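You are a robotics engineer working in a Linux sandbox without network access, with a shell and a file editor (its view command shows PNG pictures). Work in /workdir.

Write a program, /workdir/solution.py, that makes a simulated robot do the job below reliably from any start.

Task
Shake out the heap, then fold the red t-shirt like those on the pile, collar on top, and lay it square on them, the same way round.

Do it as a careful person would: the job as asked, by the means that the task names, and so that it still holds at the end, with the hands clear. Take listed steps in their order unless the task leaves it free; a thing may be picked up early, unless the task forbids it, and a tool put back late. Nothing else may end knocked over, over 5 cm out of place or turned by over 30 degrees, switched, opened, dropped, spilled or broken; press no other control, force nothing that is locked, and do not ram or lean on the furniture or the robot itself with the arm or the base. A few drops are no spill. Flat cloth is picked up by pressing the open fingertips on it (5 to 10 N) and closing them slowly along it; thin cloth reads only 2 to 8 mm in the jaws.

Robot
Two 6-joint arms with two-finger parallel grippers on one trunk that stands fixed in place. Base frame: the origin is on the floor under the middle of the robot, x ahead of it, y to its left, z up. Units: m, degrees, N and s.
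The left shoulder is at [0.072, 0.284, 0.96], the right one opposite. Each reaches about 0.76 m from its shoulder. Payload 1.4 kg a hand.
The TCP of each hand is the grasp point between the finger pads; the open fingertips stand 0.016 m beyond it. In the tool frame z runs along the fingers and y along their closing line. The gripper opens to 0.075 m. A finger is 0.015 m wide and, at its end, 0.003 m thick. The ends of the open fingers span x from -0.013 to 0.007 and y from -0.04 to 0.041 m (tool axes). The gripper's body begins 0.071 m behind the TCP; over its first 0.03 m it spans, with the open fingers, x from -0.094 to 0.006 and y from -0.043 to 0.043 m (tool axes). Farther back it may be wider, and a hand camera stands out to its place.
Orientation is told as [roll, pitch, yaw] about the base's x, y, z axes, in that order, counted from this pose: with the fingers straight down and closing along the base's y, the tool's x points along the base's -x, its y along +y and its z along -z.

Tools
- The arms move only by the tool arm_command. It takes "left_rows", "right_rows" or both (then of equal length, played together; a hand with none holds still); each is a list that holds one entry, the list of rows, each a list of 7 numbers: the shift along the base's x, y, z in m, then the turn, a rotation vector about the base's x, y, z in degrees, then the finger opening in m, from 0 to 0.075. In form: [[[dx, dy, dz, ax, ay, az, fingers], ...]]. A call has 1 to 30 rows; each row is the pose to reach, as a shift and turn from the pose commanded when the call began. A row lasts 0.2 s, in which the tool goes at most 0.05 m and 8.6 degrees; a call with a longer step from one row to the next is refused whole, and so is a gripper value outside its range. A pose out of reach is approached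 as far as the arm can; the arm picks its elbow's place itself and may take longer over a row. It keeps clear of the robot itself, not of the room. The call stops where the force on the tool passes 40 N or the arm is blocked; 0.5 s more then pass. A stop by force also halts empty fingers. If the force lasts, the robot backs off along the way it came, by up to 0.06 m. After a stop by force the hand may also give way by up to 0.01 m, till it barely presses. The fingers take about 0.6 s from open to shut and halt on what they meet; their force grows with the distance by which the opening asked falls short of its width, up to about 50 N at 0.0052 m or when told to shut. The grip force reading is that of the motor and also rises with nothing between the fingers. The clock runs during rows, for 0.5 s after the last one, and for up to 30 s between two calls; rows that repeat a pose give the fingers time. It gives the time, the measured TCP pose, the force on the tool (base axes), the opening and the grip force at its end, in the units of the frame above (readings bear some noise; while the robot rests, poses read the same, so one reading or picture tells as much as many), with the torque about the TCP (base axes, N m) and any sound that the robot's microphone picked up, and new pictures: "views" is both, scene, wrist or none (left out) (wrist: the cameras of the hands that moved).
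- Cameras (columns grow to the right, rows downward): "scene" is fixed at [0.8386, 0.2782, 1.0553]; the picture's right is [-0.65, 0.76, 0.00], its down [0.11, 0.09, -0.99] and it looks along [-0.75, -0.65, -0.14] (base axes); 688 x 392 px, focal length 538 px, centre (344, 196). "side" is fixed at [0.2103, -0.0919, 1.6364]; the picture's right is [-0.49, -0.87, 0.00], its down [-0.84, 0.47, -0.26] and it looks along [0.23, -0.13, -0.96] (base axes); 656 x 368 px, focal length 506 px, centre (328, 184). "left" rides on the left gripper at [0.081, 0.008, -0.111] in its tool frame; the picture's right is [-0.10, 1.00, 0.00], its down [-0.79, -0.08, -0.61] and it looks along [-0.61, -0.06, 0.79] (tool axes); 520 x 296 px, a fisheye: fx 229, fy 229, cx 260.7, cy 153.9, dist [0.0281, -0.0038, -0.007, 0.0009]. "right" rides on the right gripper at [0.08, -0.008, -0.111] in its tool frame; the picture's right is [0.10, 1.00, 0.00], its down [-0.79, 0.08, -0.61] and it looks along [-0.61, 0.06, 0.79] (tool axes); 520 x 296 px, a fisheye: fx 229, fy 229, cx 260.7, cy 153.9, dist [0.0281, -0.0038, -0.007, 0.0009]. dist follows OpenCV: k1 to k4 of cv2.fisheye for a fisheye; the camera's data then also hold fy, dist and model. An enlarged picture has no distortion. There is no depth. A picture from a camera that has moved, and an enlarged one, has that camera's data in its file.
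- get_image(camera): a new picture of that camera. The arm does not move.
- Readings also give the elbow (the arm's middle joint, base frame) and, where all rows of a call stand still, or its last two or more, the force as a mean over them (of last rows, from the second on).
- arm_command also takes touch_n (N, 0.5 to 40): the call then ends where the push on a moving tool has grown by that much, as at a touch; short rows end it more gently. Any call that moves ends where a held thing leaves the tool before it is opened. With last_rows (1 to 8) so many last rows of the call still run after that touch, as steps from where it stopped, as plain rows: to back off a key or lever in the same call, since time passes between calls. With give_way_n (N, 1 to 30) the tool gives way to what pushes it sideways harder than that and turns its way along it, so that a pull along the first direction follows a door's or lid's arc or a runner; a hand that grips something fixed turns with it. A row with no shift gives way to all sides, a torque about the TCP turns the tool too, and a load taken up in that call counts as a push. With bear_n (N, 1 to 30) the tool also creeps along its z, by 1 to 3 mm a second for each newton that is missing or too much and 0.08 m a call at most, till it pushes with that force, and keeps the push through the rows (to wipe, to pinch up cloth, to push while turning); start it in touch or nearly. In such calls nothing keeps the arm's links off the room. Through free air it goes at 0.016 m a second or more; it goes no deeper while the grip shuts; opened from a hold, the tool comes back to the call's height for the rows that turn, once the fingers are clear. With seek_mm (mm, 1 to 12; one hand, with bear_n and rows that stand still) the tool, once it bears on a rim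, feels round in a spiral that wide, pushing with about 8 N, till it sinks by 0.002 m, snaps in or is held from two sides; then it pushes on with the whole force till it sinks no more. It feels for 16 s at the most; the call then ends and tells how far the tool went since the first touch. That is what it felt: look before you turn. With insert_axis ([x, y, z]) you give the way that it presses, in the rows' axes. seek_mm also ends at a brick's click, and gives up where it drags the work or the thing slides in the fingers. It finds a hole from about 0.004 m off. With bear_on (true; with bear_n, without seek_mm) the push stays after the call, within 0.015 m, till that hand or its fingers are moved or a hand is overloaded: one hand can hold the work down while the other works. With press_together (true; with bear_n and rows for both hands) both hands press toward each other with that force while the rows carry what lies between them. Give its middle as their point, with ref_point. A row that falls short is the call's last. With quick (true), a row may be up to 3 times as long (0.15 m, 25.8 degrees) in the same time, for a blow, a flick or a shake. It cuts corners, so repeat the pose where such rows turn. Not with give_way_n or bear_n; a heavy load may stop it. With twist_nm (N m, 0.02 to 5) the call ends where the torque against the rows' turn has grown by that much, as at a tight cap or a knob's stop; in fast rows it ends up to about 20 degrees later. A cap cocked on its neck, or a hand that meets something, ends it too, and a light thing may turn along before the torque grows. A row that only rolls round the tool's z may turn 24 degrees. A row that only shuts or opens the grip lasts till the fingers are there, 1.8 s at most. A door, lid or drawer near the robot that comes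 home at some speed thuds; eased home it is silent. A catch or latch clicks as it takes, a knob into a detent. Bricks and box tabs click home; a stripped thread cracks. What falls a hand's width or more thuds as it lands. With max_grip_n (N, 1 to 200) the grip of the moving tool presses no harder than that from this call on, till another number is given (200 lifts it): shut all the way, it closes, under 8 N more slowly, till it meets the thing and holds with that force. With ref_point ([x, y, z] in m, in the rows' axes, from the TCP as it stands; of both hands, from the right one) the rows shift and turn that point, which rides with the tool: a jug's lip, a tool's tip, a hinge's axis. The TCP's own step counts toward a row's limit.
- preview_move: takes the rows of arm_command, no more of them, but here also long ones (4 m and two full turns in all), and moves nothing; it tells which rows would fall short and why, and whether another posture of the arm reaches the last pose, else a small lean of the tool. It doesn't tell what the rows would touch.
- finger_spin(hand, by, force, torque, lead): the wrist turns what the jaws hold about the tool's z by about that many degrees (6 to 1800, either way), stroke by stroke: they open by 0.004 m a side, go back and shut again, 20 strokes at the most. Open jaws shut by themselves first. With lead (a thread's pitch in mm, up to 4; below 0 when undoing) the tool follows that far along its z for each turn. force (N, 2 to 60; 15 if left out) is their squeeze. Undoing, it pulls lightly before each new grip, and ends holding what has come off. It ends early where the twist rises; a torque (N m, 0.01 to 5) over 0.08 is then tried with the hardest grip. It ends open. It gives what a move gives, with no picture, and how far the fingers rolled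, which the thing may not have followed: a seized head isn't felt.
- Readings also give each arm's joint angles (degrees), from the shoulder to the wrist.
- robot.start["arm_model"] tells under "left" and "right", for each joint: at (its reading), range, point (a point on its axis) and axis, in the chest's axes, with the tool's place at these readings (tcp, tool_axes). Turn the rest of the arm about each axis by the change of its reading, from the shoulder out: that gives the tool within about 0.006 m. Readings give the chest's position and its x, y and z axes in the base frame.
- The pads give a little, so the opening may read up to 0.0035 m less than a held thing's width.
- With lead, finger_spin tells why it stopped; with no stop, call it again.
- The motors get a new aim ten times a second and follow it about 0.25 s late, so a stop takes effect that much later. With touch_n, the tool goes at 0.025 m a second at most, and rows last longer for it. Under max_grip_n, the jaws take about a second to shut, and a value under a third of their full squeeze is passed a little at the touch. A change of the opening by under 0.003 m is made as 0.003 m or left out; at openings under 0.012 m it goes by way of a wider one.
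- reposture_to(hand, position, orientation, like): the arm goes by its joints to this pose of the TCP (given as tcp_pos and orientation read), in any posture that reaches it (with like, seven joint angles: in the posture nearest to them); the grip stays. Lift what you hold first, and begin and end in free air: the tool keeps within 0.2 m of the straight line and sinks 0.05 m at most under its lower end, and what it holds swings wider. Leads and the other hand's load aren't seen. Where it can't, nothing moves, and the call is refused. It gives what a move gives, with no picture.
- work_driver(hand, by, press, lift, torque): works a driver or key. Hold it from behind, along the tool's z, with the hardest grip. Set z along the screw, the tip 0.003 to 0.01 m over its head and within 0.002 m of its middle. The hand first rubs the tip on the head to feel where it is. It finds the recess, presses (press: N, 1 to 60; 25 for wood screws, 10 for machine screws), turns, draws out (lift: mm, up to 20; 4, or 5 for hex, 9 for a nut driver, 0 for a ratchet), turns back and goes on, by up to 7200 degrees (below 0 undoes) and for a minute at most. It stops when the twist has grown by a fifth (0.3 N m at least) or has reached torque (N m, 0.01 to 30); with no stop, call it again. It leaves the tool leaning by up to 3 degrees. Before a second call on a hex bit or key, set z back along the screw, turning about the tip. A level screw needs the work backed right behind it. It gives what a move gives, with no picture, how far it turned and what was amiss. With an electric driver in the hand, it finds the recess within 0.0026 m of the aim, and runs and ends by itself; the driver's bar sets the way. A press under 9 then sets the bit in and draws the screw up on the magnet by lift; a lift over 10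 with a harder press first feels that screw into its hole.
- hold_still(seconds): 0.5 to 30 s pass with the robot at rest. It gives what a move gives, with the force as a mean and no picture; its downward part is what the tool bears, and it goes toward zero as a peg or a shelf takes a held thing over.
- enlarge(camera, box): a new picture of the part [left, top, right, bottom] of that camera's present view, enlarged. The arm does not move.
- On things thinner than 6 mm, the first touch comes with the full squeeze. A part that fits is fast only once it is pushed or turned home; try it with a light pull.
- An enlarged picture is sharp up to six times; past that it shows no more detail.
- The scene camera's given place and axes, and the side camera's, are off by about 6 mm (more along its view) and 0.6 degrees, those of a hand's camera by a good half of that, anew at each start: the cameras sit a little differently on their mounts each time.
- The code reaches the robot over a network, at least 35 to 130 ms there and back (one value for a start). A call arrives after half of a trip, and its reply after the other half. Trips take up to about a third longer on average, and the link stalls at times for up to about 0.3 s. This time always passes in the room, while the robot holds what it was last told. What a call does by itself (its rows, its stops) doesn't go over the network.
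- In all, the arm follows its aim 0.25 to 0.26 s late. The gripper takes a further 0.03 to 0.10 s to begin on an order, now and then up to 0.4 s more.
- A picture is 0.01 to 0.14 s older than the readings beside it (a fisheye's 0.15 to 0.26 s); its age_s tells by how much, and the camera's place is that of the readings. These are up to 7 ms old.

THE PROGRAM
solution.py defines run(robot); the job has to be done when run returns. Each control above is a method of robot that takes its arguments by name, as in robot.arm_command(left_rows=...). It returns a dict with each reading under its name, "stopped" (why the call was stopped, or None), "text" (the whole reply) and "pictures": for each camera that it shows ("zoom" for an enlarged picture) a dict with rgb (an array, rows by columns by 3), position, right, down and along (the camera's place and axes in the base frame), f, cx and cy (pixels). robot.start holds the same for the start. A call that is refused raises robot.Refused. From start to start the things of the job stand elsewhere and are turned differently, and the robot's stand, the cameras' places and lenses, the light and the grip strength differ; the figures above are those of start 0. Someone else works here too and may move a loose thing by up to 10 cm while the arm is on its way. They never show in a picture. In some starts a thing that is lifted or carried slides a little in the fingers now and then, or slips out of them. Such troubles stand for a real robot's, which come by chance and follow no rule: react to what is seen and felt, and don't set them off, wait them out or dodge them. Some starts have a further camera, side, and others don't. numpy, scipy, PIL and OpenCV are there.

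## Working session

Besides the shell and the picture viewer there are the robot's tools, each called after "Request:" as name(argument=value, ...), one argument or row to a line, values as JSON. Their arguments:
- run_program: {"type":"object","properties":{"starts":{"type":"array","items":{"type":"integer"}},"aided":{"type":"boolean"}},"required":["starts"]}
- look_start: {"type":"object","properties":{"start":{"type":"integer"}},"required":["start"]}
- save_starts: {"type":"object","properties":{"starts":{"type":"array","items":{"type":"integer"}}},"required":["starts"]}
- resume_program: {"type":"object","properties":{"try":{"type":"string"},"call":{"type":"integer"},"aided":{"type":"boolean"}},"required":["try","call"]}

Start 0 reads:
t: 0.0
left_tcp_pos: [0.2752, -0.0247, 0.9886]
left_orientation: [-1.9, -1.0, -0.2]
left_force: [-0.1, -1.0, 0.5]
left_wrist_torque: [-0.02, -0.02, 0.0]
left_gripper_width: 0.075
left_grip_force: 0.1
left_joint angles: [51.2, 31.5, 0.0, 62.1, 84.2, 89.6, 51.1]
left_elbow: [0.1591, 0.1771, 1.185]
right_tcp_pos: [0.243, -0.3093, 0.9837]
right_orientation: [0.2, -0.2, 0.5]
right_force: [-0.7, -0.8, 0.2]
right_wrist_torque: [-0.02, 0.02, -0.01]
right_gripper_width: 0.075
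right_grip_force: 0.1
right_joint angles: [-2.4, -10.0, 0.0, 112.8, 77.1, 89.8, -2.9]
right_elbow: [0.034, -0.2992, 1.22]
chest position: [-0.0001, 0.0001, 0.9601]
chest axes: [[1.0, 0.0, 0.0], [0.0, 1.0, 0.0], [0.0, 0.0, 1.0]]
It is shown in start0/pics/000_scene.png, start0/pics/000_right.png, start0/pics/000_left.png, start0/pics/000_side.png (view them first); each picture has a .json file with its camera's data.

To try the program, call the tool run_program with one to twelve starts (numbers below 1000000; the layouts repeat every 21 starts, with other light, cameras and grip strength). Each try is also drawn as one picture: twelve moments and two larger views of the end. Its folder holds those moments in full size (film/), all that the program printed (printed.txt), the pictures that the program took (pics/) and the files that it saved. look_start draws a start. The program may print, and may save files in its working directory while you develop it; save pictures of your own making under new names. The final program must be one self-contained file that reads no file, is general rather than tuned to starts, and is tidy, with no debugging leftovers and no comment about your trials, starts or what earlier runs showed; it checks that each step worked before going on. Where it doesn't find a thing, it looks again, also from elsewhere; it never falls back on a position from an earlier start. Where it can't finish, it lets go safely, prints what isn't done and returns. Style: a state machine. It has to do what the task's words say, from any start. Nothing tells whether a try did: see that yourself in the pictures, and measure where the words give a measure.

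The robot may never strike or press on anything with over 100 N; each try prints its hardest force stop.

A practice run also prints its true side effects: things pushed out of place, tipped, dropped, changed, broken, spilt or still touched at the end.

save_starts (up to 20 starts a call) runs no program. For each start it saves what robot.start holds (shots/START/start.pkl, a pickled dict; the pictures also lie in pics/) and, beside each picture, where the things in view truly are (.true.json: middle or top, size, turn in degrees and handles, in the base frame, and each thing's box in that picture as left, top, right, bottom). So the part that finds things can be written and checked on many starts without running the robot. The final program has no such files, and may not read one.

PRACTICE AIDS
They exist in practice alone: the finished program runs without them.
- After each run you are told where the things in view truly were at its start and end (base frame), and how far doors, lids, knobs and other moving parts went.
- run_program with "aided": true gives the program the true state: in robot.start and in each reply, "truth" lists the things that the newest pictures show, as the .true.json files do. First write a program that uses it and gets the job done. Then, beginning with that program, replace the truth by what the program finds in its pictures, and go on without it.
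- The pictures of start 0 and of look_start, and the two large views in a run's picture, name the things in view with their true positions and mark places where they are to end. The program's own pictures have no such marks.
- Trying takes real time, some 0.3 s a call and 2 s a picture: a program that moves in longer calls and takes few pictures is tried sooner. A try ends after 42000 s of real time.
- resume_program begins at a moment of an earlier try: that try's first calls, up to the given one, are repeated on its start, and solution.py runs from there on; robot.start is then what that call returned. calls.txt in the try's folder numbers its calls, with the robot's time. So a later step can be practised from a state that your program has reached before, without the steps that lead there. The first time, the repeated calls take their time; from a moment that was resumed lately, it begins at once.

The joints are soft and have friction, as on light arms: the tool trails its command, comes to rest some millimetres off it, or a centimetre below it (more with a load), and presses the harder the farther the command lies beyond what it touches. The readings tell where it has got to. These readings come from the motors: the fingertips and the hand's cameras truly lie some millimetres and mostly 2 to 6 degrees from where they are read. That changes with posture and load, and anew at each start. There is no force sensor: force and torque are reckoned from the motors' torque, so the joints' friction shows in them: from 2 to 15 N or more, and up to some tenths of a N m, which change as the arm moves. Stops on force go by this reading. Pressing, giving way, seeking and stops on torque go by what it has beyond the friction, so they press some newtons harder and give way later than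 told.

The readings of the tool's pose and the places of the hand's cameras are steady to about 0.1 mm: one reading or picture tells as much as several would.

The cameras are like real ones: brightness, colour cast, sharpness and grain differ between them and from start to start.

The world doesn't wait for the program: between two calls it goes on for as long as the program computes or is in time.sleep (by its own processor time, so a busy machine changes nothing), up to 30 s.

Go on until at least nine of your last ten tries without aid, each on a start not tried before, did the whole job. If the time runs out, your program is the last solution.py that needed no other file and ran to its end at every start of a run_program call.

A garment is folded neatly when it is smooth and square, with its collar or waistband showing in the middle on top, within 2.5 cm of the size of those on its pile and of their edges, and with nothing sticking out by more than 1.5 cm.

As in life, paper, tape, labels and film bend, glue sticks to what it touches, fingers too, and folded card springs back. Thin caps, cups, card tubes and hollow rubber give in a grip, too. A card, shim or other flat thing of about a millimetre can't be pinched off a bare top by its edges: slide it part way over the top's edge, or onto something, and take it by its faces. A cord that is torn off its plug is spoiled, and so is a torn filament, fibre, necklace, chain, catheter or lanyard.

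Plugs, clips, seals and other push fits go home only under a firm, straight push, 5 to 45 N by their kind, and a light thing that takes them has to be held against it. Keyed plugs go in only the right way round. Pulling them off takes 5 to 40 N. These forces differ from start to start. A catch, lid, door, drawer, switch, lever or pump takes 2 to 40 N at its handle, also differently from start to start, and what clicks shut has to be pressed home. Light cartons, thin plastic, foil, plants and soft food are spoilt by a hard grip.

```bash
cd /workdir; ls -laR . | head -50; cat start0/pics/*.json; nproc; free -g; python3 -c "import cv2, scipy, numpy; print(cv2.__version__, scipy.__version__, numpy.__version__)"; pip list 2>/dev/null
```

```text
.:
total 16
drwxr-xr-x  4 agent agent 4096 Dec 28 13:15 .
drwxr-xr-x 22 root  root  4096 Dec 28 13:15 ..
drwxr-xr-x  2 agent agent 4096 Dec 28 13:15 pics
drwxr-xr-x  3 agent agent 4096 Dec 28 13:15 start0

./pics:
total 8
drwxr-xr-x 2 agent agent 4096 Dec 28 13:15 .
drwxr-xr-x 4 agent agent 4096 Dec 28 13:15 ..

./start0:
total 12
drwxr-xr-x 3 agent agent 4096 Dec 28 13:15 .
drwxr-xr-x 4 agent agent 4096 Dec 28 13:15 ..
drwxr-xr-x 2 agent agent 4096 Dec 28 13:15 pics

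./start0/pics:
total 1056
drwxr-xr-x 2 agent agent   4096 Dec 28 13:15 .
drwxr-xr-x 3 agent agent   4096 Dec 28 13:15 ..
-rw-r--r-- 1 agent agent    275 Jan  1  1970 000_left.json
-rw-r--r-- 1 agent agent 208630 Jan  1  1970 000_left.png
-rw-r--r-- 1 agent agent    275 Jan  1  1970 000_right.json
-rw-r--r-- 1 agent agent 182461 Jan  1  1970 000_right.png
-rw-r--r-- 1 agent agent    198 Jan  1  1970 000_scene.json
-rw-r--r-- 1 agent agent 314143 Jan  1  1970 000_scene.png
-rw-r--r-- 1 agent agent    200 Jan  1  1970 000_side.json
-rw-r--r-- 1 agent agent 344288 Jan  1  1970 000_side.png
{"position": [0.1922, -0.013, 1.0983], "right": [0.1027, 0.9942, -0.031], "down": [0.7744, -0.0604, 0.6299], "along": [0.6243, -0.0887, -0.7762], "f": 229.0, "cx": 260.7, "cy": 153.9, "fy": 229.0, "dist": [0.0281, -0.0038, -0.007, 0.0009], "model": "fisheye", "age_s": 0.174}{"position": [0.1618, -0.3187, 1.0945], "right": [-0.1046, 0.9945, 0.0038], "down": [0.7835, 0.0801, 0.6162], "along": [0.6125, 0.0674, -0.7877], "f": 229.0, "cx": 260.7, "cy": 153.9, "fy": 229.0, "dist": [0.0281, -0.0038, -0.007, 0.0009], "model": "fisheye", "age_s": 0.189}{"position": [0.8386, 0.2782, 1.0553], "right": [-0.6522, 0.7581, 0.0], "down": [0.1051, 0.0904, -0.9903], "along": [-0.7508, -0.6459, -0.1386], "f": 538.5, "cx": 344.0, "cy": 196.0, "age_s": 0.133}{"position": [0.2103, -0.0919, 1.6364], "right": [-0.4916, -0.8708, 0.0], "down": [-0.8402, 0.4744, -0.2627], "along": [0.2288, -0.1292, -0.9649], "f": 505.5, "cx": 328.0, "cy": 184.0, "age_s": 0.113}2
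               total        used        free      shared  buff/cache   available
Mem:               3           0           3           0           0           3
Swap:              0           0           0
4.12.0 1.16.1 2.3.5
```

View /workdir/start0/pics/000_scene.png

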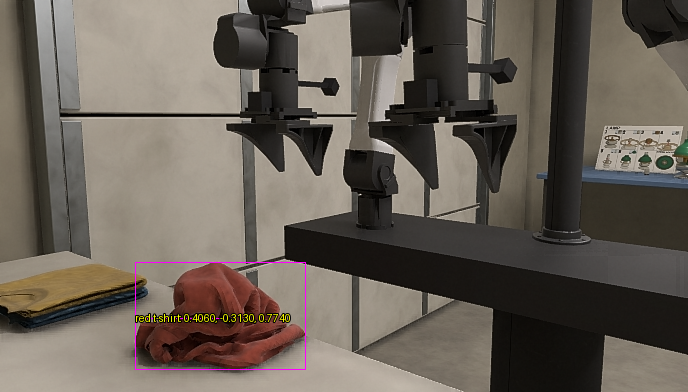

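View /workdir/start0/pics/000_side.png

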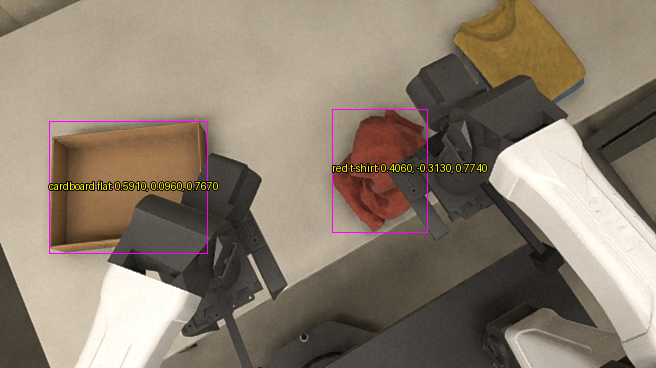

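View /workdir/start0/pics/000_left.png

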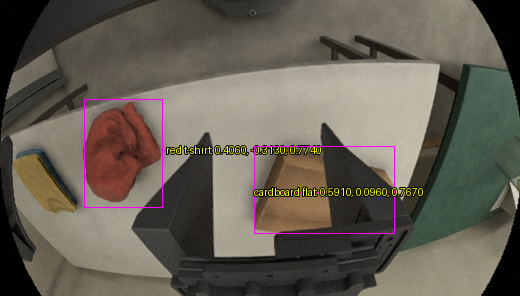

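View /workdir/start0/pics/000_right.png

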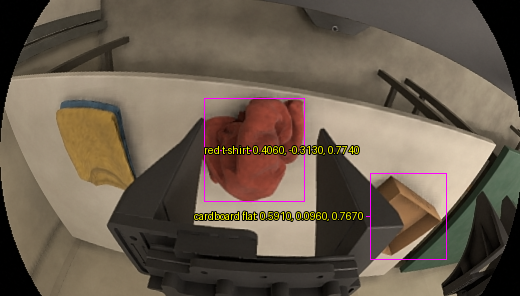

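Request:
save_starts(
  starts=[0,1,2,3,4,5,6,7,8,9,10,11,12,13,14,15,16,17,18,19],
)

```text
shots/0: start.pkl, pics/000_scene.true.json, pics/000_right.true.json, pics/000_left.true.json, pics/000_side.true.json
shots/1: start.pkl, pics/000_scene.true.json, pics/000_right.true.json, pics/000_left.true.json, pics/000_side.true.json
shots/2: start.pkl, pics/000_scene.true.json, pics/000_right.true.json, pics/000_left.true.json, pics/000_side.true.json
shots/3: start.pkl, pics/000_scene.true.json, pics/000_right.true.json, pics/000_left.true.json, pics/000_side.true.json
shots/4: start.pkl, pics/000_scene.true.json, pics/000_right.true.json, pics/000_left.true.json, pics/000_side.true.json
shots/5: start.pkl, pics/000_scene.true.json, pics/000_right.true.json, pics/000_left.true.json, pics/000_side.true.json
shots/6: start.pkl, pics/000_scene.true.json, pics/000_right.true.json, pics/000_left.true.json, pics/000_side.true.json
shots/7: start.pkl, pics/000_scene.true.json, pics/000_right.true.json, pics/000_left.true.json, pics/000_side.true.json
shots/8: start.pkl, pics/000_scene.true.json, pics/000_right.true.json, pics/000_left.true.json, pics/000_side.true.json
shots/9: start.pkl, pics/000_scene.true.json, pics/000_right.true.json, pics/000_left.true.json, pics/000_side.true.json
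shots/10: start.pkl, pics/000_scene.true.json, pics/000_right.true.json, pics/000_left.true.json, pics/000_side.true.json
shots/11: start.pkl, pics/000_scene.true.json, pics/000_right.true.json, pics/000_left.true.json, pics/000_side.true.json
shots/12: start.pkl, pics/000_scene.true.json, pics/000_right.true.json, pics/000_left.true.json, pics/000_side.true.json
shots/13: start.pkl, pics/000_scene.true.json, pics/000_right.true.json, pics/000_left.true.json, pics/000_side.true.json
shots/14: start.pkl, pics/000_scene.true.json, pics/000_right.true.json, pics/000_left.true.json, pics/000_side.true.json
shots/15: start.pkl, pics/000_scene.true.json, pics/000_right.true.json, pics/000_left.true.json, pics/000_side.true.json
shots/16: start.pkl, pics/000_scene.true.json, pics/000_right.true.json, pics/000_left.true.json, pics/000_side.true.json
shots/17: start.pkl, pics/000_scene.true.json, pics/000_right.true.json, pics/000_left.true.json, pics/000_side.true.json
shots/18: start.pkl, pics/000_scene.true.json, pics/000_right.true.json, pics/000_left.true.json, pics/000_side.true.json
shots/19: start.pkl, pics/000_scene.true.json, pics/000_right.true.json, pics/000_left.true.json, pics/000_side.true.json
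```

Request:
save_starts(
  starts=[20,21,22],
)

```text
shots/20: start.pkl, pics/000_scene.true.json, pics/000_right.true.json, pics/000_left.true.json, pics/000_side.true.json
shots/21: start.pkl, pics/000_scene.true.json, pics/000_right.true.json, pics/000_left.true.json, pics/000_side.true.json
shots/22: start.pkl, pics/000_scene.true.json, pics/000_right.true.json, pics/000_left.true.json, pics/000_side.true.json
```

```bash
cd /workdir; ls -R shots/0; cat shots/0/pics/000_side.true.json; echo; python3 -c "
import pickle
d=pickle.load(open('shots/0/start.pkl','rb'))
for k,v in d.items():
    if k=='pictures':
        for c,p in v.items(): print(c,{kk:(vv if kk!='rgb' else vv.shape) for kk,vv in p.items()})
    else: print(k,':',v)
"
```

```text
shots/0:
pics
start.pkl

shots/0/pics:
000_left.json
000_left.png
000_left.true.json
000_right.json
000_right.png
000_right.true.json
000_scene.json
000_scene.png
000_scene.true.json
000_side.json
000_side.png
000_side.true.json
{"time_s": 0.0, "things": [{"name": "red t-shirt", "centre": [0.406, -0.313, 0.774], "corners": [[0.491, -0.38, 0.759], [0.427, -0.222, 0.75], [0.311, -0.236, 0.746], [0.391, -0.419, 0.749]], "top_z": 0.857, "own_corners": [[0.34, -0.314, 0.742], [0.387, -0.317, 0.742], [0.435, -0.407, 0.741], [0.357, -0.24, 0.741]], "lies_open": 0.19, "neck": [0.479, -0.313, 0.747], "box": [332, 109, 427, 232]}, {"name": "cardboard flat", "centre": [0.591, 0.096, 0.767], "size": [0.26, 0.2, 0.055], "yaw": -113.0, "tilt": 0, "foot_top_z": [0.74, 0.795], "box": [49, 121, 207, 253]}]}
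stopped : None
text : t: 0.0
left_tcp_pos: [0.2752, -0.0247, 0.9886]
left_orientation: [-1.9, -1.0, -0.2]
left_force: [-0.1, -1.0, 0.5]
left_wrist_torque: [-0.02, -0.02, 0.0]
left_gripper_width: 0.075
left_grip_force: 0.1
left_joint angles: [51.2, 31.5, 0.0, 62.1, 84.2, 89.6, 51.1]
left_elbow: [0.1591, 0.1771, 1.185]
right_tcp_pos: [0.243, -0.3093, 0.9837]
right_orientation: [0.2, -0.2, 0.5]
right_force: [-0.7, -0.8, 0.2]
right_wrist_torque: [-0.02, 0.02, -0.01]
right_gripper_width: 0.075
right_grip_force: 0.1
right_joint angles: [-2.4, -10.0, 0.0, 112.8, 77.1, 89.8, -2.9]
right_elbow: [0.034, -0.2992, 1.22]
chest position: [-0.0001, 0.0001, 0.9601]
chest axes: [[1.0, 0.0, 0.0], [0.0, 1.0, 0.0], [0.0, 0.0, 1.0]]
t : 0.0
left_tcp_pos : [0.2752, -0.0247, 0.9886]
left_orientation : [-1.9, -1.0, -0.2]
left_force : [-0.1, -1.0, 0.5]
left_wrist_torque : [-0.02, -0.02, 0.0]
left_gripper_width : 0.075
left_grip_force : 0.1
left_joint angles : [51.2, 31.5, 0.0, 62.1, 84.2, 89.6, 51.1]
left_elbow : [0.1591, 0.1771, 1.185]
right_tcp_pos : [0.243, -0.3093, 0.9837]
right_orientation : [0.2, -0.2, 0.5]
right_force : [-0.7, -0.8, 0.2]
right_wrist_torque : [-0.02, 0.02, -0.01]
right_gripper_width : 0.075
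right_grip_force : 0.1
right_joint angles : [-2.4, -10.0, 0.0, 112.8, 77.1, 89.8, -2.9]
right_elbow : [0.034, -0.2992, 1.22]
chest position : [-0.0001, 0.0001, 0.9601]
chest axes : [[1.0, 0.0, 0.0], [0.0, 1.0, 0.0], [0.0, 0.0, 1.0]]
scene {'position': array([0.8386, 0.2782, 1.0553]), 'right': array([-0.6522,  0.7581,  0.    ]), 'down': array([ 0.1051,  0.0904, -0.9903]), 'along': array([-0.7508, -0.6459, -0.1386]), 'f': 538.5, 'cx': 344.0, 'cy': 196.0, 'age_s': 0.133, 'rgb': (392, 688, 3)}
right {'position': array([ 0.1618, -0.3187,  1.0945]), 'right': array([-0.1046,  0.9945,  0.0038]), 'down': array([0.7835, 0.0801, 0.6162]), 'along': array([ 0.6125,  0.0674, -0.7877]), 'f': 229.0, 'cx': 260.7, 'cy': 153.9, 'fy': 229.0, 'dist': array([ 0.0281, -0.0038, -0.007 ,  0.0009]), 'model': 'fisheye', 'age_s': 0.189, 'rgb': (296, 520, 3)}
left {'position': array([ 0.1922, -0.013 ,  1.0983]), 'right': array([ 0.1027,  0.9942, -0.031 ]), 'down': array([ 0.7744, -0.0604,  0.6299]), 'along': array([ 0.6243, -0.0887, -0.7762]), 'f': 229.0, 'cx': 260.7, 'cy': 153.9, 'fy': 229.0, 'dist': array([ 0.0281, -0.0038, -0.007 ,  0.0009]), 'model': 'fisheye', 'age_s': 0.174, 'rgb': (296, 520, 3)}
side {'position': array([ 0.2103, -0.0919,  1.6364]), 'right': array([-0.4916, -0.8708,  0.    ]), 'down': array([-0.8402,  0.4744, -0.2627]), 'along': array([ 0.2288, -0.1292, -0.9649]), 'f': 505.5, 'cx': 328.0, 'cy': 184.0, 'age_s': 0.113, 'rgb': (368, 656, 3)}
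arm_model : {'left': {'at': [51.25, 31.54, 0.0, 62.07, 84.25, 89.59, 51.08], 'range': [[-148.0, 173.0], [-88.0, 118.0], [0.0, 0.0], [2.0, 175.0], [-88.0, 88.0], [2.0, 178.0], [-118.0, 118.0]], 'point': [[0.06, 0.3, -0.0409], [0.0725, 0.2844, 0.0], [0.0725, 0.2844, 0.0], [0.1589, 0.1767, 0.225], [0.3144, -0.0169, 0.2695], [0.3408, -0.0499, 0.197], [0.3167, -0.0203, 0.1603]], 'axis': [[0.0, 0.0, -1.0], [0.7799, 0.626, 0.0], [0.0, 0.0, 0.0], [0.7799, 0.626, 0.0], [0.7799, 0.626, 0.0], [0.6255, -0.7793, 0.0375], [-0.0178, 0.0337, 0.9993]], 'slides': [False, False, False, False, False, False, False], 'tcp': [0.2751, -0.0246, 0.0286], 'tool_axes': [[-0.9998, 0.0028, -0.0179], [0.0034, 0.9994, -0.0337], [0.0178, -0.0337, -0.9993]]}, 'right': {'at': [-2.42, -9.98, 0.0, 112.76, 77.08, 89.76, -2.93], 'range': [[-148.0, 173.0], [-88.0, 118.0], [0.0, 0.0], [2.0, 175.0], [-88.0, 88.0], [2.0, 178.0], [-118.0, 118.0]], 'point': [[0.06, -0.3, -0.0409], [0.08, -0.3008, 0.0], [0.08, -0.3008, 0.0], [0.0343, -0.2989, 0.26], [0.2863, -0.3095, 0.2643], [0.3259, -0.3112, 0.1904], [0.2865, -0.3094, 0.155]], 'axis': [[0.0, 0.0, 1.0], [0.0422, 0.9991, 0.0], [0.0, 0.0, 0.0], [0.0422, 0.9991, 0.0], [0.0422, 0.9991, 0.0], [-0.9991, 0.0422, -0.0025], [0.0027, 0.004, -1.0]], 'slides': [False, False, False, False, False, False, False], 'tcp': [0.2429, -0.3093, 0.0239], 'tool_axes': [[-1.0, -0.009, -0.0028], [-0.009, 1.0, 0.004], [0.0027, 0.004, -1.0]]}}
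```

```bash
cd /workdir; mkdir -p view; python3 -c "
import json,glob,pickle
import numpy as np, cv2
for s in range(23):
    things={}
    for c in ['scene','side','left','right']:
        try: t=json.load(open(f'shots/{s}/pics/000_{c}.true.json'))
        except: continue
        for th in t['things']: things[th['name']]=th
    d=pickle.load(open(f'shots/{s}/start.pkl','rb'))
    print(s, list(d['pictures']), d['left_tcp_pos'], d['right_tcp_pos'], d['chest position'])
    for c in ['scene','side']:
        if c in d['pictures']:
            p=d['pictures'][c]; print('   ',c,p['position'],p['along'],p['f'],p['rgb'].shape)
    for n,th in things.items():
        print('     ',n,{k:v for k,v in th.items() if k in('centre','size','yaw','top_z','foot_top_z','lies_open')})
for cam in ['side','scene','left','right']:
    ims=[]
    for s in range(21):
        d=pickle.load(open(f'shots/{s}/start.pkl','rb'))
        im=d['pictures'][cam]['rgb'] if cam in d['pictures'] else np.zeros((368,656,3),np.uint8)
        im=cv2.resize(im,(492,276),interpolation=cv2.INTER_AREA).copy()
        cv2.putText(im,str(s),(5,25),0,0.8,(0,255,255),2)
        ims.append(im)
    while len(ims)%4: ims.append(np.zeros_like(ims[0]))
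    M=np.vstack([np.hstack(ims[i:i+4]) for i in range(0,len(ims),4)])
    cv2.imwrite(f'view/all_{cam}.jpg',M[...,::-1])
"
```

```text
0 ['scene', 'right', 'left', 'side'] [0.2752, -0.0247, 0.9886] [0.243, -0.3093, 0.9837] [-0.0001, 0.0001, 0.9601]
    scene [0.8386 0.2782 1.0553] [-0.7508 -0.6459 -0.1386] 538.5 (392, 688, 3)
    side [ 0.2103 -0.0919  1.6364] [ 0.2288 -0.1292 -0.9649] 505.5 (368, 656, 3)
      red t-shirt {'centre': [0.406, -0.313, 0.774], 'top_z': 0.857, 'lies_open': 0.19}
      cardboard flat {'centre': [0.591, 0.096, 0.767], 'size': [0.26, 0.2, 0.055], 'yaw': -113.0, 'foot_top_z': [0.74, 0.795]}
1 ['scene', 'right', 'left', 'side'] [0.3058, 0.3013, 1.0116] [0.2677, -0.2888, 1.0116] [0.0001, 0.0001, 0.96]
    scene [ 0.0505 -0.7727  1.1584] [ 0.3499  0.8722 -0.3418] 538.5 (392, 688, 3)
    side [0.1855 0.1727 1.7401] [ 0.1054 -0.2064 -0.9728] 451.5 (368, 656, 3)
      red t-shirt {'centre': [0.344, -0.327, 0.774], 'top_z': 0.857, 'lies_open': 0.19}
      cardboard flat {'centre': [0.528, 0.086, 0.767], 'size': [0.26, 0.2, 0.055], 'yaw': -66.0, 'foot_top_z': [0.74, 0.795]}
2 ['scene', 'right', 'left', 'side'] [0.3062, 0.3016, 0.9845] [0.2705, -0.2872, 0.9842] [-0.0001, -0.0001, 0.9599]
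    scene [-0.3472 -0.5488  1.2078] [ 0.7884  0.5118 -0.3412] 538.5 (392, 688, 3)
    side [ 0.3248 -0.3717  2.084 ] [-0.0581  0.2578 -0.9644] 505.5 (368, 656, 3)
      red t-shirt {'centre': [0.344, -0.377, 0.774], 'top_z': 0.857, 'lies_open': 0.19}
      cardboard flat {'centre': [0.493, 0.007, 0.767], 'size': [0.26, 0.2, 0.055], 'yaw': -101.0, 'foot_top_z': [0.74, 0.795]}
3 ['scene', 'right', 'left', 'side'] [0.2723, -0.0171, 0.987] [0.3036, -0.3612, 0.9844] [-0.0001, -0.0, 0.9598]
    scene [ 0.8448 -0.5104  1.1919] [-0.8059  0.4266 -0.4106] 538.5 (392, 688, 3)
    side [-0.2778 -0.4321  1.3444] [ 0.7972  0.2947 -0.5269] 505.5 (368, 656, 3)
      red t-shirt {'centre': [0.344, -0.377, 0.774], 'top_z': 0.857, 'lies_open': 0.19}
      cardboard flat {'centre': [0.524, -0.006, 0.767], 'size': [0.26, 0.2, 0.055], 'yaw': -72.0, 'foot_top_z': [0.74, 0.795]}
4 ['scene', 'right', 'left', 'side'] [0.2724, -0.0227, 0.9868] [0.3248, -0.3917, 0.9849] [0.0, 0.0001, 0.9603]
    scene [ 0.9428 -0.4485  1.1702] [-0.8781  0.3036 -0.3698] 535.3 (392, 688, 3)
    side [ 0.298  -0.1613  1.6199] [ 0.0748 -0.1768 -0.9814] 505.5 (368, 656, 3)
      red t-shirt {'centre': [0.456, -0.313, 0.774], 'top_z': 0.857, 'lies_open': 0.19}
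5 ['scene', 'right', 'left', 'side'] [0.2717, -0.0105, 0.9868] [0.2718, -0.3539, 0.9845] [0.0001, 0.0, 0.96]
    scene [ 0.8262 -0.618   1.052 ] [-0.7925  0.584  -0.1757] 485.7 (392, 688, 3)
    side [ 0.138  -0.1001  1.6064] [ 0.3088 -0.178  -0.9343] 505.5 (368, 656, 3)
      red t-shirt {'centre': [0.406, -0.313, 0.774], 'top_z': 0.857, 'lies_open': 0.19}
      cardboard flat {'centre': [0.61, 0.062, 0.767], 'size': [0.26, 0.2, 0.055], 'yaw': -76.0, 'foot_top_z': [0.74, 0.795]}
6 ['scene', 'right', 'left', 'side'] [0.3039, 0.3008, 0.9841] [0.2544, -0.334, 0.9841] [-0.0002, -0.0, 0.9598]
    scene [ 0.8495 -0.646   1.1129] [-0.6918  0.667  -0.2765] 508.0 (392, 688, 3)
    side [ 0.5879 -0.0863  1.7322] [-0.3274  0.0179 -0.9447] 505.5 (368, 656, 3)
      red t-shirt {'centre': [0.406, -0.363, 0.774], 'top_z': 0.857, 'lies_open': 0.19}
      cardboard flat {'centre': [0.51, 0.041, 0.767], 'size': [0.26, 0.2, 0.055], 'yaw': -60.0, 'foot_top_z': [0.74, 0.795]}
7 ['scene', 'right', 'left', 'side'] [0.3065, 0.3019, 0.9844] [0.2601, -0.3712, 0.984] [0.0001, 0.0001, 0.9598]
    scene [ 0.0168 -0.8148  1.123 ] [ 0.3457  0.8804 -0.3246] 538.5 (392, 688, 3)
    side [0.0844 0.1592 1.7421] [ 0.2974 -0.2452 -0.9227] 497.1 (368, 656, 3)
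      red t-shirt {'centre': [0.306, -0.363, 0.774], 'top_z': 0.857, 'lies_open': 0.19}
      cardboard flat {'centre': [0.421, 0.017, 0.767], 'size': [0.26, 0.2, 0.055], 'yaw': -108.0, 'foot_top_z': [0.74, 0.795]}
8 ['scene', 'right', 'left', 'side'] [0.3063, 0.2978, 1.0232] [0.2736, -0.3545, 1.0238] [-0.0, -0.0003, 0.9602]
    scene [0.7981 0.4981 1.0797] [-0.7526 -0.6444 -0.1355] 538.5 (392, 688, 3)
    side [0.1931 0.022  1.7441] [ 0.1567 -0.0724 -0.985 ] 505.5 (368, 656, 3)
      red t-shirt {'centre': [0.294, -0.327, 0.774], 'top_z': 0.857, 'lies_open': 0.19}
      cardboard flat {'centre': [0.456, 0.084, 0.767], 'size': [0.26, 0.2, 0.055], 'yaw': -67.0, 'foot_top_z': [0.74, 0.795]}
      folded yellow t-shirt {'centre': [0.401, -0.653, 0.771], 'size': [0.189, 0.229, 0.021], 'yaw': -110.0, 'foot_top_z': [0.761, 0.782]}
      folded blue t-shirt {'centre': [0.396, -0.657, 0.75], 'size': [0.189, 0.229, 0.021], 'yaw': -112.0, 'foot_top_z': [0.738, 0.762]}
9 ['scene', 'right', 'left', 'side'] [0.305, 0.3005, 0.9845] [0.2586, -0.2973, 0.9842] [-0.0001, 0.0001, 0.9599]
    scene [-0.2896 -0.5607  1.2103] [ 0.7401  0.5705 -0.3561] 538.5 (392, 688, 3)
    side [ 0.4319 -0.0035  1.7442] [-0.2227 -0.2665 -0.9378] 505.5 (368, 656, 3)
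      red t-shirt {'centre': [0.344, -0.327, 0.774], 'top_z': 0.857, 'lies_open': 0.19}
      cardboard flat {'centre': [0.526, 0.038, 0.767], 'size': [0.26, 0.2, 0.055], 'yaw': -81.0, 'foot_top_z': [0.74, 0.795]}
10 ['scene', 'right', 'left', 'side'] [0.3054, 0.3002, 0.9842] [0.2658, -0.4111, 0.9843] [-0.0001, 0.0, 0.96]
    scene [ 0.9509 -0.4856  1.2726] [-0.7652  0.422  -0.4861] 538.5 (392, 688, 3)
    side [ 0.0587 -0.0702  1.7089] [ 0.3997  0.0122 -0.9166] 505.5 (368, 656, 3)
      red t-shirt {'centre': [0.444, -0.327, 0.774], 'top_z': 0.857, 'lies_open': 0.19}
11 ['scene', 'right', 'left', 'side'] [0.2688, -0.0367, 0.9864] [0.3052, -0.424, 1.0113] [0.0001, 0.0001, 0.96]
    scene [ 0.905  -0.0021  1.1092] [-0.9127 -0.3249 -0.248 ] 538.5 (392, 688, 3)
    side [ 0.144  -0.0409  1.5596] [ 0.2551 -0.324  -0.911 ] 499.1 (368, 656, 3)
      red t-shirt {'centre': [0.406, -0.313, 0.774], 'top_z': 0.857, 'lies_open': 0.19}
      cardboard flat {'centre': [0.533, 0.119, 0.767], 'size': [0.26, 0.2, 0.055], 'yaw': -116.0, 'foot_top_z': [0.74, 0.795]}
12 ['scene', 'right', 'left', 'side'] [0.2716, -0.01, 0.9865] [0.3004, -0.3272, 0.985] [0.0, -0.0001, 0.9601]
    scene [ 0.8192 -0.3167  1.164 ] [-0.9084  0.2258 -0.3518] 538.5 (392, 688, 3)
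    side [0.1853 0.0188 1.5878] [ 0.0274 -0.377  -0.9258] 505.5 (368, 656, 3)
      red t-shirt {'centre': [0.294, -0.277, 0.774], 'top_z': 0.857, 'lies_open': 0.19}
      cardboard flat {'centre': [0.477, 0.136, 0.767], 'size': [0.26, 0.2, 0.055], 'yaw': -109.0, 'foot_top_z': [0.74, 0.795]}
      folded yellow t-shirt {'centre': [0.437, -0.66, 0.771], 'size': [0.189, 0.229, 0.021], 'yaw': -68.0, 'foot_top_z': [0.761, 0.782]}
      folded blue t-shirt {'centre': [0.439, -0.668, 0.75], 'size': [0.189, 0.229, 0.021], 'yaw': -70.0, 'foot_top_z': [0.738, 0.762]}
13 ['scene', 'right', 'left', 'side'] [0.27, -0.0301, 0.9864] [0.271, -0.2859, 0.9843] [-0.0001, -0.0001, 0.96]
    scene [0.8483 0.0049 1.2215] [-0.8702 -0.2633 -0.4164] 538.5 (392, 688, 3)
    side [ 0.1293 -0.0556  1.6013] [ 0.2665 -0.1881 -0.9453] 505.5 (368, 656, 3)
      red t-shirt {'centre': [0.356, -0.263, 0.774], 'top_z': 0.857, 'lies_open': 0.19}
      cardboard flat {'centre': [0.487, 0.104, 0.767], 'size': [0.26, 0.2, 0.055], 'yaw': -97.0, 'foot_top_z': [0.74, 0.795]}
14 ['scene', 'right', 'left', 'side'] [0.2772, -0.037, 0.9874] [0.3064, -0.4494, 0.9848] [0.0, 0.0001, 0.96]
    scene [-0.3209 -0.5442  1.2136] [ 0.8437  0.3917 -0.3671] 538.5 (392, 688, 3)
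    side [ 0.2333 -0.1656  1.6251] [-0.0056 -0.0822 -0.9966] 438.8 (368, 656, 3)
      red t-shirt {'centre': [0.294, -0.377, 0.774], 'top_z': 0.857, 'lies_open': 0.19}
      cardboard flat {'centre': [0.484, -0.007, 0.767], 'size': [0.26, 0.2, 0.055], 'yaw': -91.0, 'foot_top_z': [0.74, 0.795]}
      folded yellow t-shirt {'centre': [0.455, -0.719, 0.771], 'size': [0.189, 0.229, 0.021], 'yaw': -105.0, 'foot_top_z': [0.761, 0.782]}
      folded blue t-shirt {'centre': [0.451, -0.728, 0.75], 'size': [0.189, 0.229, 0.021], 'yaw': -108.0, 'foot_top_z': [0.738, 0.762]}
15 ['scene', 'right', 'left', 'side'] [0.2716, -0.0051, 0.9863] [0.2879, -0.4405, 0.9848] [-0.0001, -0.0001, 0.9601]
    scene [-0.1202 -0.7517  1.2259] [ 0.5342  0.7541 -0.3819] 538.5 (392, 688, 3)
    side [ 0.1148 -0.1553  1.6206] [ 0.1703 -0.0575 -0.9837] 505.5 (368, 656, 3)
      red t-shirt {'centre': [0.294, -0.277, 0.774], 'top_z': 0.857, 'lies_open': 0.19}
      cardboard flat {'centre': [0.475, 0.137, 0.767], 'size': [0.26, 0.2, 0.055], 'yaw': -116.0, 'foot_top_z': [0.74, 0.795]}
      folded yellow t-shirt {'centre': [0.534, -0.721, 0.771], 'size': [0.189, 0.229, 0.021], 'yaw': -72.0, 'foot_top_z': [0.761, 0.782]}
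      folded blue t-shirt {'centre': [0.536, -0.726, 0.75], 'size': [0.189, 0.229, 0.021], 'yaw': -74.0, 'foot_top_z': [0.738, 0.762]}
16 ['scene', 'right', 'left', 'side'] [0.305, 0.2988, 1.0212] [0.285, -0.4421, 1.0223] [-0.0001, -0.0001, 0.96]
    scene [-0.2386 -0.6418  1.2679] [ 0.6838  0.6006 -0.4143] 538.5 (392, 688, 3)
    side [ 0.2156 -0.1567  1.7672] [ 0.1043  0.0903 -0.9904] 452.3 (368, 656, 3)
      red t-shirt {'centre': [0.356, -0.313, 0.774], 'top_z': 0.857, 'lies_open': 0.19}
      cardboard flat {'centre': [0.535, 0.071, 0.767], 'size': [0.26, 0.2, 0.055], 'yaw': -106.0, 'foot_top_z': [0.74, 0.795]}
17 ['scene', 'right', 'left', 'side'] [0.272, -0.0345, 0.987] [0.2736, -0.2835, 0.9845] [-0.0001, 0.0002, 0.9599]
    scene [-0.3467 -0.4395  1.1825] [ 0.8987  0.3147 -0.3054] 538.5 (392, 688, 3)
    side [ 0.1705 -0.3483  1.6275] [ 0.2164  0.18   -0.9596] 505.5 (368, 656, 3)
      red t-shirt {'centre': [0.356, -0.363, 0.774], 'top_z': 0.857, 'lies_open': 0.19}
      cardboard flat {'centre': [0.545, 0.054, 0.767], 'size': [0.26, 0.2, 0.055], 'yaw': -77.0, 'foot_top_z': [0.74, 0.795]}
18 ['scene', 'right', 'left', 'side'] [0.2707, -0.0383, 0.9859] [0.2527, -0.2998, 0.9837] [-0.0001, 0.0, 0.96]
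    scene [0.9997 0.0813 1.0635] [-0.9093 -0.3772 -0.1758] 538.5 (392, 688, 3)
    side [ 0.297  -0.0104  1.6045] [ 0.1685 -0.3432 -0.924 ] 505.5 (368, 656, 3)
      red t-shirt {'centre': [0.506, -0.263, 0.774], 'top_z': 0.857, 'lies_open': 0.19}
19 ['scene', 'right', 'left', 'side'] [0.2709, -0.0334, 0.9872] [0.3296, -0.3978, 0.9852] [-0.0, -0.0001, 0.9599]
    scene [ 0.8612 -0.3453  1.21  ] [-0.8864  0.1753 -0.4284] 538.5 (392, 688, 3)
    side [ 0.1859 -0.0653  1.5923] [ 0.1792 -0.2423 -0.9535] 505.5 (368, 656, 3)
      red t-shirt {'centre': [0.356, -0.313, 0.774], 'top_z': 0.857, 'lies_open': 0.19}
      cardboard flat {'centre': [0.466, 0.053, 0.767], 'size': [0.26, 0.2, 0.055], 'yaw': -65.0, 'foot_top_z': [0.74, 0.795]}
20 ['scene', 'right', 'left', 'side'] [0.2716, -0.0211, 0.9868] [0.3234, -0.4338, 0.9849] [0.0, 0.0, 0.96]
    scene [ 0.9243 -0.3973  1.123 ] [-0.9327  0.2163 -0.2885] 521.0 (392, 688, 3)
    side [ 0.256  -0.2019  1.6087] [ 0.0399 -0.1398 -0.9894] 505.5 (368, 656, 3)
      red t-shirt {'centre': [0.406, -0.313, 0.774], 'top_z': 0.857, 'lies_open': 0.19}
      cardboard flat {'centre': [0.589, 0.086, 0.767], 'size': [0.26, 0.2, 0.055], 'yaw': -87.0, 'foot_top_z': [0.74, 0.795]}
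21 ['scene', 'right', 'left', 'side'] [0.3082, 0.3021, 0.9856] [0.296, -0.406, 0.9847] [-0.0001, -0.0001, 0.9601]
    scene [0.8862 0.4873 1.0741] [-0.7732 -0.6195 -0.1355] 538.5 (392, 688, 3)
    side [0.1526 0.0257 1.7309] [ 0.271  -0.1092 -0.9564] 505.5 (368, 656, 3)
      red t-shirt {'centre': [0.406, -0.313, 0.774], 'top_z': 0.857, 'lies_open': 0.19}
      folded yellow t-shirt {'centre': [0.468, -0.65, 0.771], 'size': [0.189, 0.229, 0.021], 'yaw': -88.0, 'foot_top_z': [0.761, 0.782]}
      folded blue t-shirt {'centre': [0.468, -0.657, 0.75], 'size': [0.189, 0.229, 0.021], 'yaw': -90.0, 'foot_top_z': [0.738, 0.762]}
      cardboard flat {'centre': [0.591, 0.096, 0.767], 'size': [0.26, 0.2, 0.055], 'yaw': -113.0, 'foot_top_z': [0.74, 0.795]}
22 ['scene', 'right', 'left', 'side'] [0.272, -0.0309, 0.9872] [0.3021, -0.4059, 1.0313] [0.0001, 0.0001, 0.9601]
    scene [ 0.8641 -0.1323  1.2094] [-0.9055 -0.1309 -0.4037] 538.5 (392, 688, 3)
    side [ 0.193  -0.1965  1.6161] [ 0.1313 -0.0336 -0.9908] 505.5 (368, 656, 3)
      red t-shirt {'centre': [0.344, -0.327, 0.774], 'top_z': 0.857, 'lies_open': 0.19}
      cardboard flat {'centre': [0.528, 0.086, 0.767], 'size': [0.26, 0.2, 0.055], 'yaw': -66.0, 'foot_top_z': [0.74, 0.795]}
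```

View /workdir/view/all_side.jpg

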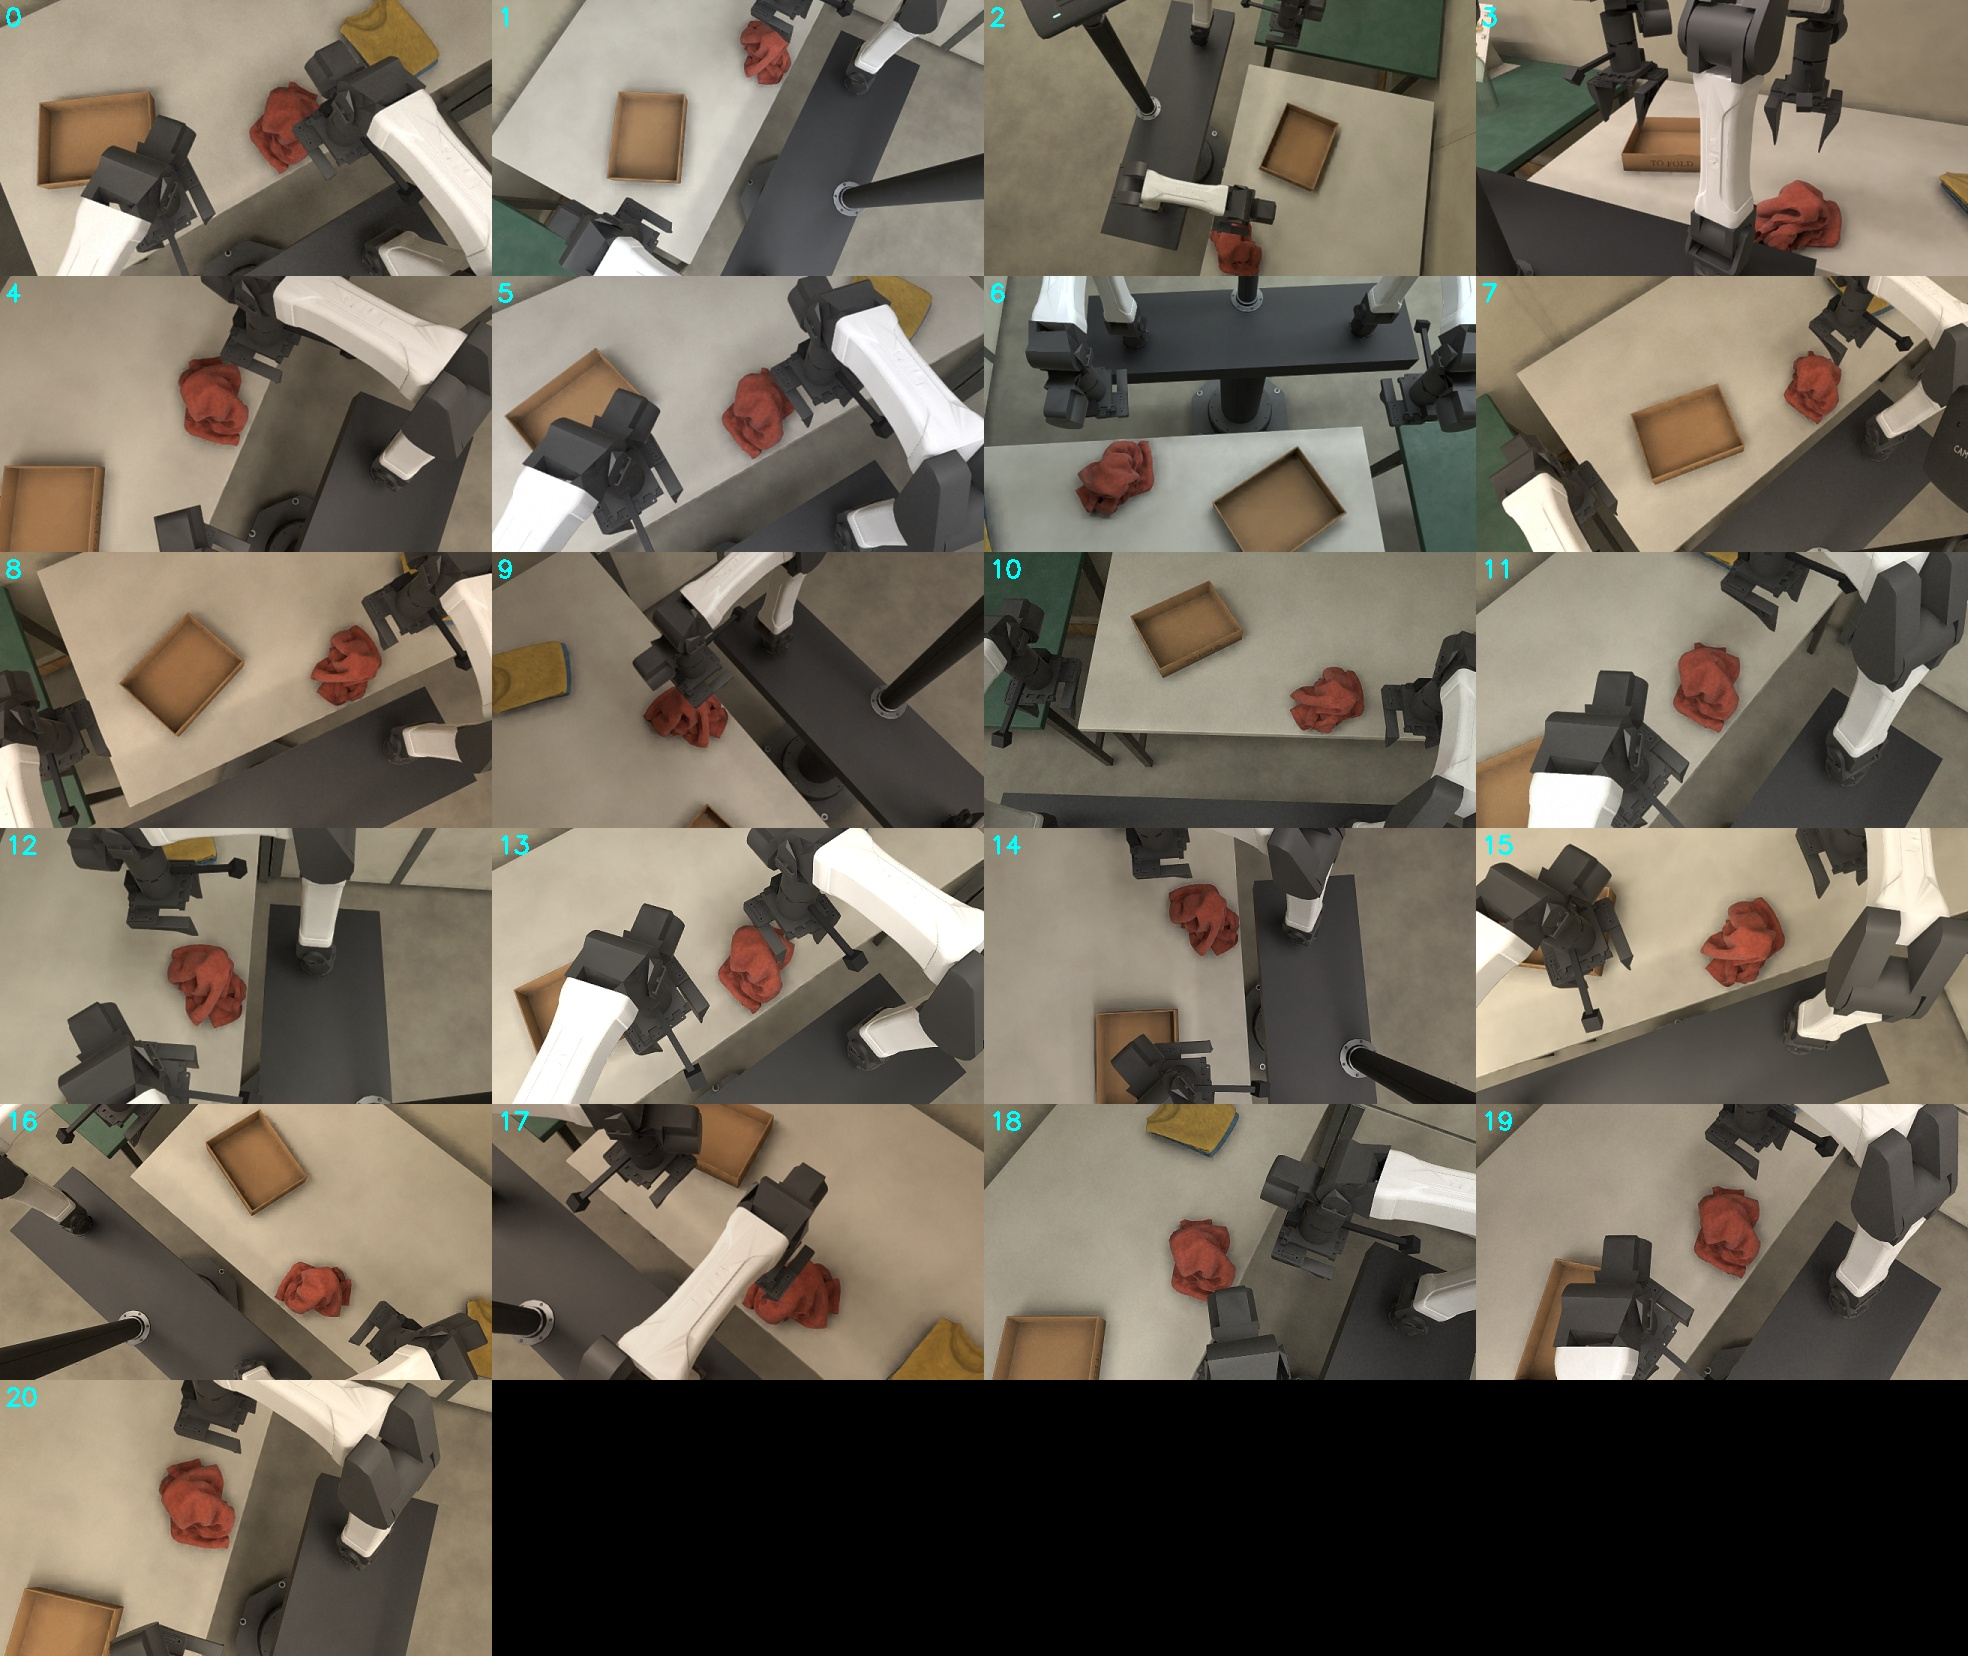

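```bash
cd /workdir; cat shots/21/pics/000_side.true.json; echo; cat > solution.py <<'EOF'
import os, sys, time
import numpy as np
from scipy.spatial.transform import Rotation as Rot
R0=np.diag([-1.,1,-1])
def pose(r,h):
    return np.array(r[h+'_tcp_pos']), Rot.from_euler('xyz',r[h+'_orientation'],degrees=True).as_matrix()@R0
def ori(yaw=0,tilt=0,spin=0):
    return Rot.from_euler('ZYZ',[yaw,-tilt,spin],degrees=True).as_matrix()@R0
class B:
    def __init__(s,robot):
        s.robot=robot; s.r=robot.start
        s.cmd={h:pose(s.r,h) for h in('left','right')}; s.g={h:.075 for h in s.cmd}
    def go(s,h,p,R=None,g=None,step=.04,hold=0,**kw):
        p0,Ra=s.cmd[h]; R=Ra if R is None else R; p=np.array(p,float)
        g=s.g[h] if g is None else g
        rv=Rot.from_matrix(R@Ra.T).as_rotvec(degrees=True)
        n=int(max(1,np.ceil(np.linalg.norm(p-p0)/step),np.ceil(np.linalg.norm(rv)/8)))
        rows=[[*((p-p0)*(i/n)),*(rv*i/n),g] for i in range(1,n+1)]
        rows+=[rows[-1]]*hold
        t=time.time()
        s.r=s.robot.arm_command(**{h+'_rows':[[list(map(float,x)) for x in rows]]},**kw)
        s.cmd[h]=(p,R); s.g[h]=g
        if s.r['stopped']: s.cmd[h]=pose(s.r,h)
        print('go',h,np.round(p,3),n,'real %.1f'%(time.time()-t),'t',s.r['t'],s.r['stopped'],s.r[h+'_tcp_pos'],s.r[h+'_orientation'],s.r[h+'_force'],s.r[h+'_gripper_width'],s.r[h+'_grip_force'])
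        return s.r
def run(robot):
    print(os.getcwd(), os.path.exists('/workdir/shots'), sys.version, os.cpu_count())
    print(robot.start.get('truth'))
    b=B(robot)
    b.go('left',[.3,.2,1.05],ori(-30,20))
    b.go('right',[.42,-.62,1.0],ori(-40,-10),views='wrist')
    r=robot.enlarge(camera='right',box=[160,20,360,200]); print(r['text']); print({k:v for k,v in r['pictures']['zoom'].items() if k!='rgb'}, r['pictures']['zoom']['rgb'].shape)
    b.go('right',[.406,-.313,1.0],ori(0,0),views='wrist')
    r=robot.enlarge(camera='right',box=[160,20,360,200])
    b.go('right',[.406,-.313,.81],views='wrist')
    b.go('right',[.406,-.313,.81],g=0,hold=3)
    print(b.r['text'])
    b.go('right',[.406,-.313,1.1])
    b.go('right',[.45,-.25,1.35],ori(10,80),hold=4,views='both')
    print(b.r['text']); print(b.r.get('truth'))
    b.go('left',[.33,.1,1.05],ori(-70,55),views='wrist')
    r=robot.enlarge(camera='left',box=[110,0,410,296])
    print(robot.preview_move(left_rows=[[[0.1,-.6,0,0,0,0,.075]]])['text'])
EOF
```

```text
{"time_s": 0.0, "things": [{"name": "red t-shirt", "centre": [0.406, -0.313, 0.774], "corners": [[0.491, -0.38, 0.759], [0.427, -0.222, 0.75], [0.311, -0.236, 0.746], [0.391, -0.419, 0.749]], "top_z": 0.857, "own_corners": [[0.34, -0.314, 0.742], [0.387, -0.317, 0.742], [0.435, -0.407, 0.741], [0.357, -0.24, 0.741]], "lies_open": 0.19, "neck": [0.479, -0.313, 0.747], "box": [388, 104, 482, 210]}, {"name": "folded yellow t-shirt", "centre": [0.468, -0.65, 0.771], "size": [0.189, 0.229, 0.021], "yaw": -88.0, "tilt": 0, "foot_top_z": [0.761, 0.782], "box": [508, 29, 607, 109]}, {"name": "folded blue t-shirt", "centre": [0.468, -0.657, 0.75], "size": [0.189, 0.229, 0.021], "yaw": -90.0, "tilt": 0, "foot_top_z": [0.738, 0.762], "box": [509, 54, 609, 116]}, {"name":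 "cardboard flat", "centre": [0.591, 0.096, 0.767], "size": [0.26, 0.2, 0.055], "yaw": -113.0, "tilt": 0, "foot_top_z": [0.74, 0.795], "box": [140, 93, 281, 196]}]}
```

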